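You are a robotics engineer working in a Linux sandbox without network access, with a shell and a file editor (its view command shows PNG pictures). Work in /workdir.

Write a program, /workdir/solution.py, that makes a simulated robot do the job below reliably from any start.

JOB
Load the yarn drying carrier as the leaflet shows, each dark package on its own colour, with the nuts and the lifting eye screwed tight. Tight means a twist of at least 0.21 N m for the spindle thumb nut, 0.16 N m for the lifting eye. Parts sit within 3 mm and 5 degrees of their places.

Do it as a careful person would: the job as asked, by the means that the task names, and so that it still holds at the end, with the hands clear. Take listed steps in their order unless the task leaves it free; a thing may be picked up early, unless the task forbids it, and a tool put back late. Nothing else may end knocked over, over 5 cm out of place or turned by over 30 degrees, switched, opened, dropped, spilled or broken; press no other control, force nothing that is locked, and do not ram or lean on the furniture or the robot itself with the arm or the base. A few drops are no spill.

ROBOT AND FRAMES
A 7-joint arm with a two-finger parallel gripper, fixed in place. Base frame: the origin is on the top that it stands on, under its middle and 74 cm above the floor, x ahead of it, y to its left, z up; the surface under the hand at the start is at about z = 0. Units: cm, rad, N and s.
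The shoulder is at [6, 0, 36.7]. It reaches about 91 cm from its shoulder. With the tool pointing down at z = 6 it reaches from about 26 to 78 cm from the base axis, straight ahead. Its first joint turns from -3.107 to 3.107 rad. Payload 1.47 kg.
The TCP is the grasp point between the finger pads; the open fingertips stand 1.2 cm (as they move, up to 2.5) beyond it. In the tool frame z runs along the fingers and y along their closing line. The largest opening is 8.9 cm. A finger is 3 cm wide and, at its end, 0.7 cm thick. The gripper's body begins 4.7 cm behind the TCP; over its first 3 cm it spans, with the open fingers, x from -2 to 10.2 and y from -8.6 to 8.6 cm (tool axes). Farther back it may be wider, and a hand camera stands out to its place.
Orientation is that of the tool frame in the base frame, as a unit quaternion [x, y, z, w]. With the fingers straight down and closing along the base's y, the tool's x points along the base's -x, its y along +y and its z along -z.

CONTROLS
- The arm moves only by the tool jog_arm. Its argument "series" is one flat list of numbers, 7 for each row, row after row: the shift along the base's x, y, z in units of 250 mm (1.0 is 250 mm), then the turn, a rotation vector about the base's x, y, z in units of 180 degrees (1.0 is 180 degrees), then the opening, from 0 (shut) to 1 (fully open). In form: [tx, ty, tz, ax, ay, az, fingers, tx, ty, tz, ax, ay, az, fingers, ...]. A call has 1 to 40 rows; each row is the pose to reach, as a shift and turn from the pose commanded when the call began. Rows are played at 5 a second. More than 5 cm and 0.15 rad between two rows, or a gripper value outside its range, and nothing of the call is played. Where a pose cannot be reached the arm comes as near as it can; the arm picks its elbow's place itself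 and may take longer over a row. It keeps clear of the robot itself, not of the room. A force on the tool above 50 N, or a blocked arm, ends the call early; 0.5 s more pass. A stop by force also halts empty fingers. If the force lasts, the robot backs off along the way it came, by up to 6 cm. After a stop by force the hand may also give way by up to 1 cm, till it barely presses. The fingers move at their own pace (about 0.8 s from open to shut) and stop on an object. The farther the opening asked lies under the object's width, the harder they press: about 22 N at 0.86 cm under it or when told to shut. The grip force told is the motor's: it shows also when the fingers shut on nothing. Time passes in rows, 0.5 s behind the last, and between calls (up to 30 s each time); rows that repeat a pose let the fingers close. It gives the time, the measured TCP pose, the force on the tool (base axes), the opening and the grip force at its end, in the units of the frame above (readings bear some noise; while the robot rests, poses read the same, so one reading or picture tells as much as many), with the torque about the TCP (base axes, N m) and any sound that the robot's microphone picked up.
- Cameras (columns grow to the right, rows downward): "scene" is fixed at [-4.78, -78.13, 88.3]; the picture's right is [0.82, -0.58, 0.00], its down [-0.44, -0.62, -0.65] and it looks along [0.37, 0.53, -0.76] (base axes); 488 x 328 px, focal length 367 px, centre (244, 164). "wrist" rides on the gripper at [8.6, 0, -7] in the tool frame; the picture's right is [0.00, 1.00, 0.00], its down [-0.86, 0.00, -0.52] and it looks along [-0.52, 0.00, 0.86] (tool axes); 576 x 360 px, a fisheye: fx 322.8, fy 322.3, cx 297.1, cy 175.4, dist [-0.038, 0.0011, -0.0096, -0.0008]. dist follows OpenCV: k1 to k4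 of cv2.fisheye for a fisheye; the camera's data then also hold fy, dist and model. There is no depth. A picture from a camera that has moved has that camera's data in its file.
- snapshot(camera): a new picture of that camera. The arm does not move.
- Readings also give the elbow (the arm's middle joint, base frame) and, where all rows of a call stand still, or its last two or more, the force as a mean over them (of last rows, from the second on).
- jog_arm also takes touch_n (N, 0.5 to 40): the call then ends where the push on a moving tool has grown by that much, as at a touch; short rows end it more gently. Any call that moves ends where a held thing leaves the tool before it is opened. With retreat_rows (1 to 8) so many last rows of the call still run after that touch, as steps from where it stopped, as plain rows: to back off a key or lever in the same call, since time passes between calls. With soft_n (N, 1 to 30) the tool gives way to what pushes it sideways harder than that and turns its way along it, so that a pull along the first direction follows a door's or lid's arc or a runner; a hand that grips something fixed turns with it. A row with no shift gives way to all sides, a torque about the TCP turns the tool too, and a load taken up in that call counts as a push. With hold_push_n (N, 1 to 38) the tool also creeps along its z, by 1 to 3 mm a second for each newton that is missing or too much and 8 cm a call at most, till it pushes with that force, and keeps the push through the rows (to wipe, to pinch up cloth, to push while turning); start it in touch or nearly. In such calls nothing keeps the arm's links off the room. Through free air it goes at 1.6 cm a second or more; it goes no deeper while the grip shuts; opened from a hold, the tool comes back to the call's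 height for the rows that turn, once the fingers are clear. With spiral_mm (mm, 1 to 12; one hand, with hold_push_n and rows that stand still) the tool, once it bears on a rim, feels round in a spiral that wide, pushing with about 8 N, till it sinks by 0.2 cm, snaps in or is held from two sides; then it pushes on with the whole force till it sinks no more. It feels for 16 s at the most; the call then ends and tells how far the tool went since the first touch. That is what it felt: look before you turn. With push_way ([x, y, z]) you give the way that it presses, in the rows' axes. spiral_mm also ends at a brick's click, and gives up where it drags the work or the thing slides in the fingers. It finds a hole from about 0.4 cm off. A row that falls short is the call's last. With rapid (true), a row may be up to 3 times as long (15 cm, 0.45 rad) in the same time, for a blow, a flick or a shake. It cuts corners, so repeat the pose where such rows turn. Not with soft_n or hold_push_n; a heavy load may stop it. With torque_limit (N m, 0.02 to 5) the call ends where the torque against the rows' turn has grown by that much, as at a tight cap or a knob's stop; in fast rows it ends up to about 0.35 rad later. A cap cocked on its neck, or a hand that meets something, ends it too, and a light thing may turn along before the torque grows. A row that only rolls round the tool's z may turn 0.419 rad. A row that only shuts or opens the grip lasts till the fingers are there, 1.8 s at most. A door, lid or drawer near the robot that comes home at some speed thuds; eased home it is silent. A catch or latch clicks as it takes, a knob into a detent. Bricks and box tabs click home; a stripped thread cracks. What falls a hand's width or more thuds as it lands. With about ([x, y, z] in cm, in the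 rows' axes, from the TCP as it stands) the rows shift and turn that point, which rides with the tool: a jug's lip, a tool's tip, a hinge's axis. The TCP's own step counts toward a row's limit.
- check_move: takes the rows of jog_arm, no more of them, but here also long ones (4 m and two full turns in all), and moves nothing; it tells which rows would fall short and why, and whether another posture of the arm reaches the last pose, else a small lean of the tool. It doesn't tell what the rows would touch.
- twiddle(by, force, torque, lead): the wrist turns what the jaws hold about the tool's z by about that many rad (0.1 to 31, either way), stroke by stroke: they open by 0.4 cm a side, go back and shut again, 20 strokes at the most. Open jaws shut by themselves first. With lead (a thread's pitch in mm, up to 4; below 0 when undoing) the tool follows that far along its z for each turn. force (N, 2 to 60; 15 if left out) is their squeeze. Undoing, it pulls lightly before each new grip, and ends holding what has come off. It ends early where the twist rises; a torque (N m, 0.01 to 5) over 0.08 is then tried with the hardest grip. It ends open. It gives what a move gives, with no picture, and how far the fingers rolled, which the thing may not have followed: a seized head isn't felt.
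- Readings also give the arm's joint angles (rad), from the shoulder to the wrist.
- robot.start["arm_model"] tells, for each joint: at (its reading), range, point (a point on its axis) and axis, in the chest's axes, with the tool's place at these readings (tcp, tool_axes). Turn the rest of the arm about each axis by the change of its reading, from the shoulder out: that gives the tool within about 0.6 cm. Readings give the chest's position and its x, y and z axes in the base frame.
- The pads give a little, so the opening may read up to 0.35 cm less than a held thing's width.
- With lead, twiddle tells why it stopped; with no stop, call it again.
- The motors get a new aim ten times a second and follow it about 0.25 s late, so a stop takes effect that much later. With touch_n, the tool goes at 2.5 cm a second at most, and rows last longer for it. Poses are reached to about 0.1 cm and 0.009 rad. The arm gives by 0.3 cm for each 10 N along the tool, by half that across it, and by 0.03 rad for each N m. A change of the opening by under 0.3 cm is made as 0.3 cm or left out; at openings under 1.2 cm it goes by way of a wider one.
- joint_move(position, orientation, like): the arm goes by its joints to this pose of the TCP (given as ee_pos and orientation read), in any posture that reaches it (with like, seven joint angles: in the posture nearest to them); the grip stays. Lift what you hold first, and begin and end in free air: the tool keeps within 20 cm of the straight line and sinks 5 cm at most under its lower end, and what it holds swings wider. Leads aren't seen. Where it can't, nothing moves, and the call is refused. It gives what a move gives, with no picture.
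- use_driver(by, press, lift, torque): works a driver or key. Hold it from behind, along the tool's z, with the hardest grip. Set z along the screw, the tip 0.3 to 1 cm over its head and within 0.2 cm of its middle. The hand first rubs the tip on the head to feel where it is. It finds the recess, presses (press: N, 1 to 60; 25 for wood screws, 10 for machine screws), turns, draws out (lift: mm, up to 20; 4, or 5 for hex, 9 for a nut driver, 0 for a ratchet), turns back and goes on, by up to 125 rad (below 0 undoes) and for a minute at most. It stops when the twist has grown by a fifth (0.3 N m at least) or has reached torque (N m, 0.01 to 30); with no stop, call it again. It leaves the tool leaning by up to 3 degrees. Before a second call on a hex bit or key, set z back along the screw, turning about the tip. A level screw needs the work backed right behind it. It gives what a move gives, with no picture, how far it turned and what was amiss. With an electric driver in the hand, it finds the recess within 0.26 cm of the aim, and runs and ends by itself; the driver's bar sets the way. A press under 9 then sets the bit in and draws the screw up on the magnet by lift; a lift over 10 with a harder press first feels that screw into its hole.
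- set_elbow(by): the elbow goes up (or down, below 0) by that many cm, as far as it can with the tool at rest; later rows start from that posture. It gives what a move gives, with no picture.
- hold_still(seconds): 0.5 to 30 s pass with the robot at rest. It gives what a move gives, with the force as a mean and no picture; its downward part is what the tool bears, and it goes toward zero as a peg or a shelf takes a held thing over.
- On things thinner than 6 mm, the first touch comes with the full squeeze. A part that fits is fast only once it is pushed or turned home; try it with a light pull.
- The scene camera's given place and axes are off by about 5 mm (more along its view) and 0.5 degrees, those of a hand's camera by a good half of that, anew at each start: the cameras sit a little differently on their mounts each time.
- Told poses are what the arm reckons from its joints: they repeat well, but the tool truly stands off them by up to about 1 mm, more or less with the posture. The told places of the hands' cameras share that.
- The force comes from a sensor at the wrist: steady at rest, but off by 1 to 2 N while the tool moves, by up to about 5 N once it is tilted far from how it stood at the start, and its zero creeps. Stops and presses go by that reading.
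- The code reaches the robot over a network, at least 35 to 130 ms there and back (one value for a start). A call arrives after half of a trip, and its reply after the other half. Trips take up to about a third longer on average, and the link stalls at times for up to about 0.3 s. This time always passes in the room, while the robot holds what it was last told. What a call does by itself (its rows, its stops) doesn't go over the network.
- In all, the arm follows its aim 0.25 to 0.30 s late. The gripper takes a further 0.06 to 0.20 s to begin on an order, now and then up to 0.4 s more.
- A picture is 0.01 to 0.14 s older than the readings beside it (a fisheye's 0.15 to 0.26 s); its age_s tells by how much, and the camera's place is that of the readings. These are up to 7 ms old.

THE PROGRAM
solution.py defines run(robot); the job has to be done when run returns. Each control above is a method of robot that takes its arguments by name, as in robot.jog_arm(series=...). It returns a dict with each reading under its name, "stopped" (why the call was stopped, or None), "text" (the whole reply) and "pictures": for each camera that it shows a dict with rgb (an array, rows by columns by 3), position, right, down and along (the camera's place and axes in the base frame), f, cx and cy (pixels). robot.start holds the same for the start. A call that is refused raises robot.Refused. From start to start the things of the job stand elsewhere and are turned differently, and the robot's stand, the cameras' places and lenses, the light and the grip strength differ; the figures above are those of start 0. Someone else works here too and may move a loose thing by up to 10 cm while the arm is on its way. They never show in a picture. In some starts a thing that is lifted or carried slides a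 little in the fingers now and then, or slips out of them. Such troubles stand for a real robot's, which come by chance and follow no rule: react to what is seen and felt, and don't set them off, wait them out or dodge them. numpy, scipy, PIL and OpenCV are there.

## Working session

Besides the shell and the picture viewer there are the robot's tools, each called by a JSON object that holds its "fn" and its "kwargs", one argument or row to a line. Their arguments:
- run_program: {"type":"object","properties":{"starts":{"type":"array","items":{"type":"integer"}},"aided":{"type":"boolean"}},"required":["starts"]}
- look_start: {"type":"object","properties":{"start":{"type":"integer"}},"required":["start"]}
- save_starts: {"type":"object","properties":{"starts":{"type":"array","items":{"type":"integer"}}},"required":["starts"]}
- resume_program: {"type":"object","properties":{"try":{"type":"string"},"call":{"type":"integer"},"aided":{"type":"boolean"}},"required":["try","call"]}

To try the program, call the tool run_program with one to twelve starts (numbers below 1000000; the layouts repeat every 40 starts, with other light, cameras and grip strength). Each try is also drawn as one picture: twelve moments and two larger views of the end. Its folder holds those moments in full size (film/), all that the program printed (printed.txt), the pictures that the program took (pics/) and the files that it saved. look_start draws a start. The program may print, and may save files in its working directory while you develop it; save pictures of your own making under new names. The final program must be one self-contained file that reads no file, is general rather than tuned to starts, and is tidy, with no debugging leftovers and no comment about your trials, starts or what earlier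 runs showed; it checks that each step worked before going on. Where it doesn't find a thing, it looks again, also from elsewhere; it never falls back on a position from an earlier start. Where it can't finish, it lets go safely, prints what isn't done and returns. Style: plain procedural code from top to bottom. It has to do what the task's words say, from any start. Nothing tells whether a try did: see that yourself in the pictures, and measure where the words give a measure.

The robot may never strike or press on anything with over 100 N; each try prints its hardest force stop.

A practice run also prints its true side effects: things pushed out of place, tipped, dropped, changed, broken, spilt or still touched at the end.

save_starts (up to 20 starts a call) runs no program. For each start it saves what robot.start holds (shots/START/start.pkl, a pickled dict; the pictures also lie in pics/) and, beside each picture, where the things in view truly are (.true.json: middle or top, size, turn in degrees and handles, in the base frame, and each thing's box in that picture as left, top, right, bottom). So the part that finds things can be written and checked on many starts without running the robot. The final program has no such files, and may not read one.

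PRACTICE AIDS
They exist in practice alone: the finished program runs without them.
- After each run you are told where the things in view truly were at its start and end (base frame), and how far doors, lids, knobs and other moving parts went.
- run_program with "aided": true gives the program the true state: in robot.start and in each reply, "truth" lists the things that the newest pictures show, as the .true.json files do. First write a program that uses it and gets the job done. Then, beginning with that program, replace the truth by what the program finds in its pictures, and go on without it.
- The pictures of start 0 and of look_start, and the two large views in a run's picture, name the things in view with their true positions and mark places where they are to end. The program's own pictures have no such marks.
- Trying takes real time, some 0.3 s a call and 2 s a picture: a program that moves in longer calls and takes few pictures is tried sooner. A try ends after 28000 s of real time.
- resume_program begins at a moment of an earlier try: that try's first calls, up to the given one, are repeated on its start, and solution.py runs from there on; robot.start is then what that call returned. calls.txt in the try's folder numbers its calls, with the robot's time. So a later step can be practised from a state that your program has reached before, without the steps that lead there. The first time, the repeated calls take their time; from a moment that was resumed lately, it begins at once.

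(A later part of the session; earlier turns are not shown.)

```bash
cd /workdir; cat dev/k6.py
```

```text
# ---------------------------------------------------------------- screwing

# For each part: the opening that clears it as the hand goes back, its width, the TCP's height, the twist (N m) that it must
# withstand, and how much farther the hand then rolls: a nut is turned on until the pads slip over its knurl.
SCREWS = {"nut": dict(opening=4.4, width=3.05, grip=19.8, twist=0.28, beyond=0.6),
          "eye": dict(opening=5.6, width=0.95, grip=22.9, twist=0.36, beyond=0.0)}
TRAVEL = 0.8  # how far a part sinks as it is screwed home
PRESSING = dict(hold_push_n=4, push_way=[0, 0, -1])


def roll_rows(angle, step):
    count = int(abs(angle) / step) + 1
    return np.ravel([[0, 0, 0, 0, 0, -s * angle / np.pi, NOW["opening"] / 8.9] for s in np.arange(1, count + 1) / count]).tolist()


def free_roll(robot, way):
    """How far the hand can roll from here: 1 is the way that tightens and -1 the way back."""
    short = re.search(r"fall short: row (\d+)", robot.check_move(series=roll_rows(way * 4.19, 0.3))["text"])
    return max(min(roll_room(NOW["q"][None], way, 0.08, -9)[0], 0.3 * int(short[1]) - 0.45 if short else 4.2), 0.0)


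def roll(robot, angle, step, **options):
    """Roll the hand on the spot, clockwise from above; tells whether the twist stopped it."""
    return "torque" in (note(robot.jog_arm(series=roll_rows(angle, step), **options))["stopped"] or "")


def run_down(robot, kind):
    """Screw down the part between the fingers, stroke by stroke; tells whether it twice withstood the full twist."""
    screw, home, proofs, centre, options = SCREWS[kind], False, 0, NOW["place"], PRESSING
    for _ in range(40):
        if free_roll(robot, 1) < 1.5:
            set_fingers(robot, screw["opening"])
            back = free_roll(robot, -1)
            roll(robot, -back if kind == "nut" else -np.pi * (back > np.pi), 0.4)
            jog(robot, [(np.array([*centre[:2], screw["grip"]]), level(-NOW["turn"][:, 2]).T @ NOW["turn"])])
        set_fingers(robot, 0.0)
        stroke, before = free_roll(robot, 1), NOW["place"]
        if stroke < 0.25 or abs(NOW["width"] - screw["width"]) > 0.45:
            break
        if home:
            home = roll(robot, min(stroke, 0.8), 0.05, torque_limit=screw["twist"])
            proofs = proofs + 1 if home else 0
            if home and screw["beyond"]:
                roll(robot, min(free_roll(robot, 1), screw["beyond"]), 0.15)
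            if proofs == 2:
                break
            set_fingers(robot, screw["width"] + 1.0)
        else:
            home = roll(robot, stroke, 0.25, torque_limit=0.12, soft_n=2, **options)
            centre, options = (before + NOW["place"]) / 2, {}
    set_fingers(robot, screw["opening"])
    return proofs == 2


def tighten(robot, index):
    """Screw tight the nut or eye that stands on its thread; tells whether it is tight in its place."""
    kind = STACKS[index][-1]
    for _ in range(3):
        yaws = CARRIER["ring"] + np.array([0, np.pi]) if kind == "eye" else YAWS
        if not (rise(robot) and come_over(robot, index, SCREWS[kind]["grip"], SCREWS[kind]["opening"], yaws, 3.9)):
            return False
        tight = run_down(robot, kind)
        if seated(robot, index, kind) and tight:
            return True
        if not seen_from_above(robot, index, kind, TRAVEL):
            break
    return False


def thread_takes(robot, hanging):
    """Turn the held eye forward and try it with a light pull; tells whether the thread holds it.

    hanging is the upward force that was read with the eye in free air. Only an eye that came off is turned back, in the air."""
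    z = NOW["place"][2]
    roll(robot, min(free_roll(robot, 1), 2.5), 0.2, torque_limit=0.12, soft_n=2, **PRESSING)
    pull = np.clip(NOW["force"][2] - hanging + 4, 3, 16)
    free = jog(robot, [(np.array([*NOW["place"][:2], z + 0.7]), NOW["turn"])], stride=0.1, touch_n=float(pull))
    if free and still_holding():
        foot, turn = held_pose()[0] + 0.6 * UP, rz(min(free_roll(robot, -1), 2.2)) @ NOW["turn"]
        jog(robot, [(NOW["place"] + 0.6 * UP, NOW["turn"]), (foot - turn @ HELD["place"], turn)])
    lower_to(robot, z - 0.6, 3, 0.2, soft_n=1.5)
    return not free


def feel_in(robot, index, spiral):
    """Feel round with the held part until it has sunk on its thread's tip; tells whether it has."""
    reply = note(robot.jog_arm(series=[0.0] * 35, spiral_mm=spiral, **PRESSING))
    return "it sank" in (reply["stopped"] or "") and length(held_pose()[0] - spindle(index, TIPS[index] - 0.6)) < 0.7


def screw_on(robot, index):
    """Set the held nut or eye on its thread and screw it tight; tells whether it is tight in its place."""
    kind = HELD["kind"]
    if not hover(robot, index, stack_top(STACKS[index])):
        return False
    hanging = NOW["force"][2]
    lower_to(robot, NOW["place"][2] - 2.2, 3, 0.2, soft_n=1.5)
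    for spiral in (3, 4, 5):
        if kind == "nut":
            caught = feel_in(robot, index, spiral)
        else:
            caught = thread_takes(robot, hanging) or (feel_in(robot, index, spiral) and thread_takes(robot, hanging))
        if caught or not still_holding():
            break
    if not (caught and still_holding()):
        jog(robot, [(NOW["place"] + 2 * UP, NOW["turn"])], stride=0.3, soft_n=1.5)
        return False
    HELD.clear()
    STACKS[index].append(kind)
    CARRIER["ring"] = heading(NOW["turn"][:, 0])
    set_fingers(robot, SCREWS[kind]["opening"])
    if tighten(robot, index):
        return True
    STACKS[index].pop()
    return False


# ---------------------------------------------------------------- the job

def fetch(robot, part):
    """Take a part so that it can be loaded; one that lies is first stood up on a free spot."""
    if part["kind"] == "eye" and not inspect_eye(robot, part):
        return False
    if standing(part):
        return take(robot, part)
    if not (take(robot, part) and put_down(robot)):
        return False
    part = PARTS[-1]
    return (part["kind"] != "eye" or inspect_eye(robot, part)) and standing(part) and take(robot, part)


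def free_hand(robot):
    """Get the hand empty and up out of the way; tells whether it is empty."""
    if not still_holding():
        HELD.clear()
    rise(robot)
    if HELD and not put_down(robot) and still_holding():
        return False
    HELD.clear()
    set_fingers(robot, 8.9)
    return True


def on_after_all(robot, index, kind, name):
    """After a setback, look whether the part has got onto its spindle nevertheless, and finish it if so."""
    STACKS[index].append(kind)
    if kind not in ("nut", "eye"):
        done = seen_from_above(robot, index, name)
    else:
        done = seen_from_above(robot, index, name, TRAVEL) and tighten(robot, index)
    if not done:
        STACKS[index].pop()
    return done


def do_step(robot, index, kind, name):
    """Load one part; after a setback the table is looked over anew and the step begins again."""
    let_off = False
    for attempt in range(8):
        parts = [part for part in PARTS if part["name"] == name]
        if parts and fetch(robot, parts[attempt % len(parts)]):
            if (screw_on if kind in ("nut", "eye") else slip_on)(robot, index):
                return True
            let_off = let_off or not still_holding()
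        if not (free_hand(robot) and survey(robot)):
            break
        if (let_off or name in missing()) and on_after_all(robot, index, kind, name):
            return True
        if name in missing() or attempt > 2:
            list_tumbled(kind, name)
    return False


def let_go(robot):
    """End with an empty hand: a part that can't be taken to a free spot is lowered until it rests on something."""
    if not free_hand(robot):
        lower_to(robot, 1.0, 3, 1.5)
        set_fingers(robot, HELD["width"] + CLEAR)
        HELD.clear()
        rise(robot)


def run(robot):
    note(robot.start)
    NOW["opening"], left = 8.9, list(STEPS)
    try:
        rise(robot)
        found = survey(robot) or survey(robot)
        while found and left and do_step(robot, *left[0]):
            left.pop(0)
    except robot.Refused as refusal:
        print("A move was refused:", refusal)
    if left:
        print("Not loaded:", ", ".join(name if name == kind else name + " " + kind for _, kind, name in left))
        let_go(robot)
    else:
        print("The carrier is loaded, and the nuts and the eye are tight.")
```

```bash
cd /workdir; cat dev/k5.py
```

```text
# ---------------------------------------------------------------- taking and putting down

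HELD = {}  # the part in the fingers, with its place and axes in the tool frame
LEANS = np.array([0, 0.2, -0.2, 0.4, -0.4, 0.6, -0.6, 0.8, -0.8])
LOW_LEANS = (-0.65, 0.95)  # how far the hand can lean when it is down on the table
CLEAR = 1.3  # how much wider than a part the fingers open
SWAYS = Rotation.from_rotvec([[0, 0, 0], [0, 0.25, 0], [0, -0.25, 0], [0.15, 0, 0], [-0.15, 0, 0]]).as_matrix()  # first guesses for fits
LOWEST = 14.0  # the TCP's least height over a spindle, whose tip would meet the palm


def load_balls():
    return balls_of(HELD) if HELD else ()


def held_pose():
    return NOW["place"] + NOW["turn"] @ HELD["place"], NOW["turn"] @ HELD["turn"]


def still_holding():
    return bool(HELD) and abs(NOW["width"] - HELD["width"]) < 0.4


def travel_height(part):
    return 44.0 if part.get("kind") == "eye" else 34.0


def rise(robot):
    """Go straight up out of the things on the table, and on to the nearest gate."""
    height = max(travel_height(HELD), NOW["place"][2])
    clear = np.array([*NOW["place"][:2], min(NOW["place"][2] + height - 26, height)])
    return jog(robot, [(clear, NOW["turn"]), (gate(clear, height), NOW["turn"])])


def go_to_gate(robot, ways, posts):
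    """Travel to the gate of the first of the ways that the arm can follow to its end."""
    for way in ways[:1] + ways[4:40:8]:
        if travel(robot, way["high"], posts, load_balls()) and in_reach(robot, [(way[key], way["turn"]) for key in ("over", "place")]):
            return way
        if HELD and not still_holding():
            break
    return None


def settle(robot, place, turn):
    """Move to a pose, and once more if the arm stops short of it."""
    reached = jog(robot, [(place, turn)], stride=2.0)
    if reached and length((NOW["place"] - place)[:2]) > 0.05:
        reached = jog(robot, [(place, turn)])
    return reached


def lower_to(robot, z, force, stride=0.4, **options):
    """Lower the TCP by touch; tells whether it got there. A stop is a touch only if the hand gets no farther from there."""
    turn = NOW["turn"]
    for _ in range(5):
        before = NOW["place"]
        if jog(robot, [(np.array([*before[:2], z]), turn)], stride=stride, touch_n=force, **options):
            return True
        if before[2] - NOW["place"][2] < 0.15 or (HELD and not still_holding()):
            break
    return False


def level(axis):
    """The least turn that takes the upright to an axis."""
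    return Rotation.align_vectors([axis], [UP])[0].as_matrix()


def clutter(pic, points, turns, width):
    """For each grip, how much lies where the fingertips would come down beside a low part."""
    prints = np.array([[x, side * (width / 2 + y), 0] for x in np.linspace(-1.7, 1.7, 12) for y in np.linspace(0.45, 1.6, 6) for side in (1, -1)])
    return busy(pic, points[:, None] + prints @ rz(heading(turns[:, :, 1]) + np.pi / 2).transpose(0, 2, 1)).mean(1)


def rod_grips(eye):
    """Grips on the lying eye's rod, slanted toward the ring, so that the hand is still above it once the eye is upright."""
    axis, heights, slants = eye["turn"][:, 2], [9.8, 8.5, 11, 7.2, 12.2, 6, 13.2], [0.35, 0.2, 0.5, 0, 0.65, 0.8]
    rank, side, order = (g.ravel() for g in np.meshgrid(range(len(heights)), [1, -1], range(len(slants))))
    slant, points = np.take(slants, order), eye["place"] + np.take(heights, rank)[:, None] * axis
    turns = rz(heading(axis)) @ ry(np.arccos(axis[2])) @ pointing_down((side + 1) * np.pi / 2, side * (slant - np.pi / 2))
    bite = (0.65 - 0.5 * np.sin(slant)) / np.cos(slant)
    places = points - np.einsum("nij,nj->ni", turns, np.stack([-side * np.minimum(2 * slant, 1), 0 * side, finger_reach(1.1) - bite], -1))
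    hand = (places - eye["place"])[:, None] + HAND_BALLS[:, :3] @ turns.transpose(0, 2, 1)
    too_low = (hand @ axis - HAND_BALLS[:, 3]).min(1) < 1.5
    return places, turns, 0.3 * (rank + order) + 12 * clutter(eye["pics"][0], points, turns, 1.1) + 100 * too_low


def waist_grips(part):
    """Grips across a tumbled round part, slanted so that the hand can then turn it toward upright."""
    shape, waist, axis = SHAPES[part["kind"]], WAIST[part["kind"]], part["turn"][:, 2]
    on_head = axis[2] < -0.94
    towards = YAWS[::2] if on_head else [0] if part["kind"] == "nut" else [0, np.pi]
    depths = np.array([0.6, 0.25] if part["kind"] == "package" else [0.6]) * shape["radius"]
    toward, side, slant, off, depth = (g.ravel() for g in np.meshgrid(towards, [1, -1], np.arange(11) / 10, np.linspace(-1.1, 1.1, 5), depths))
    turns = pointing_down(heading(axis) * (not on_head) + toward + np.pi * (side > 0), side * slant)
    lean = side * (slant - (np.pi if on_head else np.arccos(axis[2] * np.cos(toward))))
    height = shape["radius"] * length(axis[:2]) * (not on_head) + (shape["height"] - waist) * abs(axis[2])
    bite = np.clip((height + 0.1 - (1.5 - off) * np.sin(slant)) / np.cos(slant), -1, depth)
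    inside = np.stack([-side * off, 0 * side, finger_reach(2 * shape["radius"]) - bite], -1)
    places = part["place"] + waist * axis - np.einsum("nij,nj->ni", turns, inside)
    costs = 12 * abs(lean - np.clip(lean, *LOW_LEANS)) + 2 * (slant ** 2 + np.clip(lean, *LOW_LEANS) ** 2) + abs(off)
    return places, turns, costs - costs.min() + 6 * np.maximum(min(depths[0], 1.0) - bite, 0) + 100 * (bite < 0.4)


def top_grips(part):
    """Grips from above on a part that stands."""
    kind = part["kind"]
    if kind == "eye":
        yaw, lean = (g.ravel() for g in np.meshgrid(heading(part["turn"][:, 0]) + np.array([0, np.pi]), LEANS[:5]))
        turns = pointing_down(yaw, lean)
        return middle(part) - 1.2 * turns[:, :, 2], turns, 8 * abs(lean)
    yaw, lean = (g.ravel() for g in np.meshgrid(YAWS, LEANS))
    turns, height = part["turn"] @ pointing_down(yaw, lean), {"package": 4.3, "nut": 1.15}.get(kind, 0.6)
    bite = np.clip((height - 0.1 - 1.5 * abs(np.sin(lean))) / np.cos(lean), -0.2, 1.0)
    places = part["place"] + height * part["turn"][:, 2] - (finger_reach(grip_width(part)) - bite)[:, None] * turns[:, :, 2]
    costs = 6 * abs(lean) + 8 * abs(turns[:, 2, 1])
    if kind != "package" and part["pics"]:
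        costs += 12 * clutter(part["pics"][0], np.tile(middle(part), (len(yaw), 1)), turns, grip_width(part))
    return places, turns, costs


def grip_width(part):
    return 1.1 if part["kind"] == "eye" else 2 * SHAPES[part["kind"]]["radius"]


def recheck(pic, part):
    """Fit a part anew to a fresh picture; tells whether it is still there."""
    shape, pic = SHAPES[part["kind"]], masked(pic, stack_balls())
    if part["kind"] == "eye":
        ring = middle(part) + 1.61 * RING @ part["turn"].T
        return in_sight(pic, ring).mean() < 0.6 or share(pic, ring, "yellow") > 0.5
    if in_sight(pic, around(middle(part), shape["radius"])).mean() < 0.8:
        return True
    if not standing(part):
        axis = part["turn"][:, 2]
        seen = fit_tumbled([pic] + part["pics"][:2], part["kind"], part["name"], part["place"] + WAIST[part["kind"]] * axis, axis, 0.25, 0.1)
        part.update(place=middle(seen) - shape["middle"] * axis)
        return likeness([pic], part["kind"], part["name"], part["place"] + WAIST[part["kind"]] * axis[None], part["turn"][None], 0.8)[0] > 0.25
    edges, windows = shifted(shape["edges"], -shape["middle"] * UP), (6, 3, 2, 1.2)
    count, lifted = {"nut": (0, 0), "package": (5, 0.3)}.get(part["kind"], (1, 0.03))
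    fits = [fit([pic], edges, middle(part), part["turn"], [0.5, 0.5, 0.03, 0, 0, 0], windows)]
    fits += [fit([pic], edges, middle(part), sway, [0.5, 0.5, lifted, 0.15, 0.15, 0], windows) for sway in SWAYS[:count]]
    centre, turn, quality = max(fits, key=lambda f: f[2] + 0.12 * (f is fits[0]))
    if quality < 0.42 or recognise(pic, part["kind"], centre + shape["middle"] * turn[:, 2]) != part["name"]:
        return part["kind"] == "nut" and fit_tumbled([pic], "nut", "nut", middle(part), UP, 0.15, 0.02)["likeness"] > 0.4
    part.update(place=centre - shape["middle"] * turn[:, 2], turn=level(turn[:, 2]))
    return True


def reach_down(robot, goal, turn, width, slack):
    """Come down on a grip, the last bit by touch; tells whether the fingers got down to within slack of it.

    A fingertip that lands on a low rim is drawn in past it."""
    if not (jog(robot, [(goal + 5.0 * UP, turn)], stride=2.5) and settle(robot, goal + 3.0 * UP, turn)):
        return False
    if lower_to(robot, goal[2], 5):
        return True
    if NOW["place"][2] > goal[2] + 1.2:
        return False
    jog(robot, [(NOW["place"] + 0.3 * UP, turn)])
    set_fingers(robot, width + 0.5)
    return lower_to(robot, goal[2], 5, 0.2) or (NOW["place"][2] < goal[2] + slack and jog(robot, [(NOW["place"] + 0.1 * UP, turn)]))


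def shut_on(robot, part):
    """Shut the fingers; if they hold something of the part's width, it becomes the held one."""
    set_fingers(robot, 0.0)
    if abs(NOW["width"] + 0.15 - grip_width(part)) > 0.45:
        return False
    PARTS[:] = [other for other in PARTS if other is not part]
    centre, turn = NOW["turn"].T @ (middle(part) - NOW["place"]) * [1, 0, 1], NOW["turn"].T @ part["turn"]
    turn = Rotation.align_vectors([turn[:, 2] * [1, 0, 1]], [turn[:, 2]])[0].as_matrix() @ turn
    if part["kind"] in ("package", "spacer") and turn[2, 2] > 0:
        turn = turn @ ry(np.pi)
    HELD.update(part, width=NOW["width"], turn=turn, place=centre - SHAPES[part["kind"]]["middle"] * turn[:, 2],
                origin=np.array([*NOW["place"][:2], 0.25]))
    return True


def take(robot, part):
    """Take a part and lift it; tells whether it is in the fingers. A grip that fails is shunned the next time."""
    is_eye, upright, width, shunned = part["kind"] == "eye", standing(part), grip_width(part), 0.0
    grips, opening = top_grips if upright else rod_grips if is_eye else waist_grips, width + CLEAR + 1.2 * (is_eye and upright)
    load = [[0, 0, z, 1.5] for z in range(4, 20, 3)] if is_eye and upright else [[0, 0, 2.6, width / 2]]
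    for _ in range(3):
        places, turns, costs = grips(part)
        plans = (approaches(NOW["q"], places, turns, costs + shunned, opening, obstacles(but_part=part, felt=felt), load,
                            rise=20 if is_eye and not upright else 8, inmost=22, height=travel_height(part)) for felt in (0, 1.3, 2.6))
        way = go_to_gate(robot, next(filter(None, plans), []), obstacles())
        if way is None or not (jog(robot, [(way["over"], way["turn"])], opening) and recheck(snap(robot), part)):
            return False
        place, turn, _ = (some[way["index"]] for some in grips(part))
        if reach_down(robot, place, turn, width, 0.25 if part["kind"] in ("plate", "eye") else 0.6) and shut_on(robot, part):
            if jog(robot, [(NOW["place"] + 3.0 * UP, turn)], stride=0.5, touch_n=15) or not still_holding():
                return still_holding() and jog(robot, [(way[key], way["turn"]) for key in ("over", "gate")]) and still_holding()
            lower_to(robot, place[2], 3)
            HELD.clear()
        set_fingers(robot, opening)
        jog(robot, [(way[key], way["turn"]) for key in ("over", "gate")])
        shunned += 4 * (turns[:, :, 1] @ turn[:, 1]) ** 8 * (length(places - place) < (9 if upright and not is_eye else 1.6))
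    return False


def holding_upright(spot):
    """The tool pose nearest to the present one that holds the part upright with its foot at a spot."""
    turn = level(held_pose()[1][:, 2]).T @ NOW["turn"]
    return spot - turn @ HELD["place"], turn


def put_down(robot):
    """Set the held part on a free spot, as upright as the hand can turn it, and draw back; tells whether it was let go there.

    The tall eye is left to come to rest between the barely open fingers first."""
    is_eye, spots = HELD["kind"] == "eye", SPOTS + [HELD["origin"]]
    opening, lean = HELD["width"] + CLEAR + 1.5 * is_eye, np.arctan2(HELD["turn"][0, 2], -HELD["turn"][2, 2])
    tilt = 0.0 if is_eye else lean - np.clip(lean, *LOW_LEANS)
    turn, hand = HELD["turn"].T @ ry(-tilt), np.concatenate([HAND_BALLS + [0, 0, 0, 1.4], finger_balls(HELD["width"])])
    height = max(grip_width(HELD) / 2 * abs(np.sin(tilt)), (hand[:, 3] - (hand[:, :3] - HELD["place"]) @ turn[2]).max() * (not is_eye))
    while spots and still_holding():
        turns, posts = np.tile(rz(YAWS) @ turn, (len(spots), 1, 1)), obstacles()
        places = np.repeat(spots, len(YAWS), 0) + height * UP - turns @ HELD["place"]
        costs = np.repeat([0.4 * rank + 20 * (spot is HELD["origin"]) for rank, spot in enumerate(spots)], len(YAWS))
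        way = go_to_gate(robot, approaches(NOW["q"], places, turns, costs, opening, posts, load_balls(), height=travel_height(HELD)), posts)
        if way is None:
            return False
        spot, pic = spots.pop(way["index"] // len(YAWS)), masked(snap(robot), placed(load_balls(), NOW["place"], NOW["turn"]))
        area = np.array([around(spot, radius) for radius in (0.7, 1.4, 2.1, 2.8)])
        if (in_sight(pic, area) & ~plain(pic, area)).mean() > 0.15:
            continue
        if jog(robot, [(way["over"], way["turn"]), (way["place"] + 2.0 * UP, way["turn"])], stride=2.5):
            touched = not lower_to(robot, way["place"][2] - 1.2, 3, 0.2)
            if (touched or not is_eye) and still_holding():
                place, axes = held_pose()
                if abs(tilt) < 0.5:
                    place, axes = np.array([*place[:2], 0.5 * (share(pic, area[-1], "tray") > 0.4)]), np.eye(3)
                PARTS.append(dict(kind=HELD["kind"], name=HELD["name"], place=place, turn=axes, pics=[]))
                SPOTS[:] = [other for other in SPOTS if other is not spot]
                HELD.clear()
                if is_eye:
                    set_fingers(robot, NOW["width"] + 0.5)
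                    note(robot.hold_still(seconds=2.0))
                set_fingers(robot, opening)
                jog(robot, [(NOW["place"] - 7 * NOW["turn"][:, 2], NOW["turn"])], stride=2.0)
                jog(robot, [(np.array([*NOW["place"][:2], 34.0]), NOW["turn"])])
                return True
        jog(robot, [(way[key], way["turn"]) for key in ("over", "gate")])
    return False


# ---------------------------------------------------------------- loading

def from_tool(pic):
    """The picture with its camera given in the tool frame. The fingers hide nothing that lies between them."""
    axes = {key: pic[key] @ NOW["turn"] for key in ("right", "down", "along")}
    return dict(pic, **axes, position=(pic["position"] - NOW["place"]) @ NOW["turn"], hiders=np.zeros((0, 4)))


def measure_eye(pics):
    """See how the eye hangs in the fingers now: its ring first, then its foot, which shows best over several pictures."""
    ring, _, quality = fit(pics[-1:], RING_EDGES, middle(HELD), HELD["turn"], [0, 0.1, 0.3, 0, 0, 0], (12, 8, 5, 3, 2))
    ahead, aside = (g.ravel() for g in np.meshgrid(np.arange(-0.3, 0.3, 0.004), np.arange(-0.04, 0.04, 0.004)))
    turns = Rotation.from_rotvec(np.stack([aside, ahead, 0 * ahead], -1)).as_matrix() @ HELD["turn"]
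    score = np.mean([edge_share(pic, ROD_EDGES, ring, turns) for pic in pics[-3:]], 0) - 0.4 * np.minimum(np.hypot(ahead, aside), 0.1)
    HELD.update(place=ring - RING_Z * turns[score.argmax(), :, 2], turn=turns[score.argmax()])
    return quality > 0.3


def measure_held(pic):
    """See how a round part sits in the fingers now; tells whether it was made out and sits square enough to be loaded."""
    kind, axis, windows = HELD["kind"], HELD["turn"][:, 2], (8, 5, 3, 1.5)
    angle, pivot = np.arctan2(axis[0], axis[2]), SHAPES[kind]["height"] - (1.5 if kind == "package" else 0.6)
    grip, edges = HELD["place"] + pivot * axis, shifted(SHAPES[kind]["edges"], -pivot * UP)
    count, give = {"package": (5, [0.3, 0.3, 0.3, 0.1, 0.1, 0]), "nut": (1, [0.03, 0.2, 0.3, 0, 0, 0])}.get(kind, (3, [0.03, 0.2, 0.3, 0, 0.1, 0]))
    kept = max((fit([pic], edges, grip + [off, 0, 0], ry(angle), [0.3, 0.2, 0, 0, 0, 0], windows) for off in (0, 0.4, -0.4)),
               key=lambda f: f[2] - 0.2 * abs(f[0][0] - grip[0]))
    moved = max((fit([pic], edges, grip + [0, 0, slid], sway @ ry(angle), give, windows)
                 for slid in (0, 0.5, 1, -0.5)[:max(count, 3)] for sway in SWAYS[:count]), key=lambda f: f[2])
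    trusted = kind != "package" and abs(kept[0][0] - grip[0]) < 0.3
    place, turn, quality = moved if moved[2] > kept[2] + (0.1 if trusted else -0.1) else kept
    if quality > 0.35:
        HELD.update(place=place - pivot * turn[:, 2], turn=turn)
    if kind == "nut":
        seen = fit_tumbled([pic], kind, kind, place, axis, 0.3, 0.7)
        if seen["likeness"] > 0.42 and seen["turn"][:, 2] @ axis < 0.88:
            HELD.update(place=seen["place"], turn=level(seen["turn"][:, 2] * [1, 0, 1]))
            return False
    return quality > 0.35 and abs(turn[1, 2]) < 0.1


def aim(pic, index):
    """Fit the carrier to a picture, turned or moved far only if that fits much better, then the top of one spindle.

    Gives that spindle's place, or None."""
    pic = masked(masked(pic, stack_balls()), placed(load_balls(), NOW["place"], NOW["turn"]) if HELD else ())
    fits = [fit_carrier([pic], CARRIER["place"], CARRIER["turn"], swing, wide) for wide in ((), (16, 9)) for swing in (0, 0.1)]
    place, turn, quality = fits[np.argmax([f[2] - doubt for f, doubt in zip(fits, (0, 0.1, 0.1, 0.2))])]
    if quality < 0.4:
        return None
    CARRIER.update(place=place, turn=turn)
    return place if index == 3 else fit([pic], spindle_edges(index), spindle(index), np.eye(3), [0.1, 0.1, 0, 0, 0, 0], (3, 2, 1.5))[0]


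def roomy_first(ways, rolling, senses):
    """The ways in a new order, which favours those at whose end the hand can roll that far, in these senses together."""
    if not ways:
        return ways
    room = sum(roll_room(np.array([way["q"] for way in ways]), sense, 0.16, 0.3) for sense in senses)
    return [ways[i] for i in np.argsort([way["cost"] for way in ways] + 15 * np.maximum(rolling - room, 0))]


def hover(robot, index, foot, offset=0.0):
    """Bring the held part upright over a spindle's tip, by sight; tells whether it got there."""
    is_eye, turns, pics = index == 3, rz(YAWS) @ HELD["turn"].T, []
    behind_stack = 1 + np.cos(3 * (heading(turns[:, :, 0]) - heading(CARRIER["turn"][:, 0])))
    ways = approaches(NOW["q"], spindle(index, foot) - turns @ HELD["place"], turns, 3 * is_eye * behind_stack,
                      5.6 if is_eye else HELD["width"] + CLEAR, obstacles(but_spindle=index),
                      rise=TIPS[0] + 2 - foot, back=0 if is_eye else 3.5, height=travel_height(HELD))
    way = go_to_gate(robot, roomy_first(ways, 2.1, (1,)) if is_eye else ways, obstacles())
    if way is None or not jog(robot, [(way["over"], way["turn"])]):
        return False
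    for _ in range(5):
        pic = snap(robot)
        pics.append(from_tool(pic))
        target = aim(pic, index) if still_holding() and (measure_eye(pics) if is_eye else measure_held(pics[-1])) else None
        if target is None:
            return False
        place, turn = held_pose()
        if turn[2, 2] > np.cos(0.05) and place[2] < TIPS[index] + 4:
            return settle(robot, *holding_upright(target + offset + (TIPS[index] + 0.7) * UP))
        jog(robot, [holding_upright(np.array([*(target if is_eye else place)[:2], max(TIPS[index] + 2.5, place[2] - 7)]))], stride=2.5)
    return False


def shows_on(pic, index, name, loose=0.0):
    """Whether a picture shows the newest part of a stack in its place, or up to a loose height above it."""
    kind, foot = STACKS[index][-1], spindle(index, stack_top(STACKS[index][:-1]) + loose / 2)
    if kind == "eye":
        turns = rz(YAWS[:12])
        turn = turns[edge_share(pic, SHAPES[kind]["edges"], foot, turns, 3.0).argmax()]
        place, turn, quality = fit([pic], SHAPES[kind]["edges"], foot, turn, [0.3, 0.3, 0.3, 0, 0, 0.2], (8, 6, 4, 3, 2))
        CARRIER["ring"] = heading(turn[:, 0])
        return quality > 0.35 and abs(place[2] - foot[2]) < 0.7
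    if kind != "nut":
        pic = masked(pic, [[*spindle(index, z), 0.8] for z in np.arange(stack_top(STACKS[index]) + 1.5, TIPS[index], 0.8)])
    place, _, quality = fit([pic], SHAPES[kind]["edges"], foot, np.eye(3), [0.15, 0.15, 0.3, 0, 0, 0], (5, 3, 2, 1.5))
    return quality > 0.4 and abs(place[2] - foot[2]) < 0.45 + loose / 2 and recognise(pic, kind, place + SHAPES[kind]["height"] * UP) == name


def seen_from_above(robot, index, name, loose=0.0):
    """Look from two sides whether the newest part of a stack is in its place."""
    for side in (1, -1):
        if view(robot, spindle(index) + rz(heading(spindle(index) - SHOULDER)) @ [0, 5 * side, 0], side, obstacles()):
            pic = snap(robot)
            aim(pic, index)
            if shows_on(pic, index, name, loose):
                return True
    return False


def seated(robot, index, name):
    """Draw the hand up and look whether the newest part is in its place."""
    turn, up = NOW["turn"], np.array([*NOW["place"][:2], max(NOW["place"][2] + 5, 23)])
    jog(robot, [(up, turn), (up + UP - 3.5 * unit(turn[:, 0] * [1, 1, 0]), turn)])
    good = shows_on(snap(robot), index, name)
    rise(robot)
    return good or seen_from_above(robot, index, name)


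def come_over(robot, index, z, width, yaws=YAWS, rolling=0.0):
    """Bring the empty hand upright down on a spindle's axis by touch, in a posture that lets it roll that far.

    Tells whether it began to come down there."""
    places, posts = np.tile(spindle(index, z), (len(yaws), 1)), obstacles(but_spindle=index)
    ways = approaches(NOW["q"], places, pointing_down(yaws), 0 * yaws, width, posts, rise=max(24 - z, 5))
    way = go_to_gate(robot, roomy_first(ways, rolling, (1, -1)) if rolling else ways, obstacles())
    if way is None or not (jog(robot, [(way["over"], way["turn"])], width) and settle(robot, way["over"] - UP, way["turn"])):
        return False
    lower_to(robot, z, 8)
    return True


def slip_on(robot, index):
    """Slide the held part down a spindle as far as the hand can follow, and let go; tells whether it is in its place."""
    kind, name = HELD["kind"], HELD["name"]
    foot = max(stack_top(STACKS[index]) + 0.15, LOWEST + HELD["place"] @ HELD["turn"][:, 2])
    for offset in [0.0, *around(np.zeros(3), 0.3, 4)]:
        if not hover(robot, index, foot, offset):
            return False
        above, goal = NOW["place"][2], max(NOW["place"][2] + foot - held_pose()[0][2], LOWEST)
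        if lower_to(robot, goal, 14, soft_n=1.5) or NOW["place"][2] < goal + 0.5 or not still_holding():
            break
        jog(robot, [(np.array([*NOW["place"][:2], above + 1]), NOW["turn"])], stride=0.6, soft_n=1.5)
        rise(robot)
    else:
        return False
    set_fingers(robot, HELD["width"] + CLEAR)
    HELD.clear()
    STACKS[index].append(kind)
    if seated(robot, index, name):
        return True
    pressed = come_over(robot, index, max(stack_top(STACKS[index]) + finger_reach(2.2) + 0.2, LOWEST), 2.2)
    if pressed and seated(robot, index, name):
        return True
    STACKS[index].pop()
    return False
```

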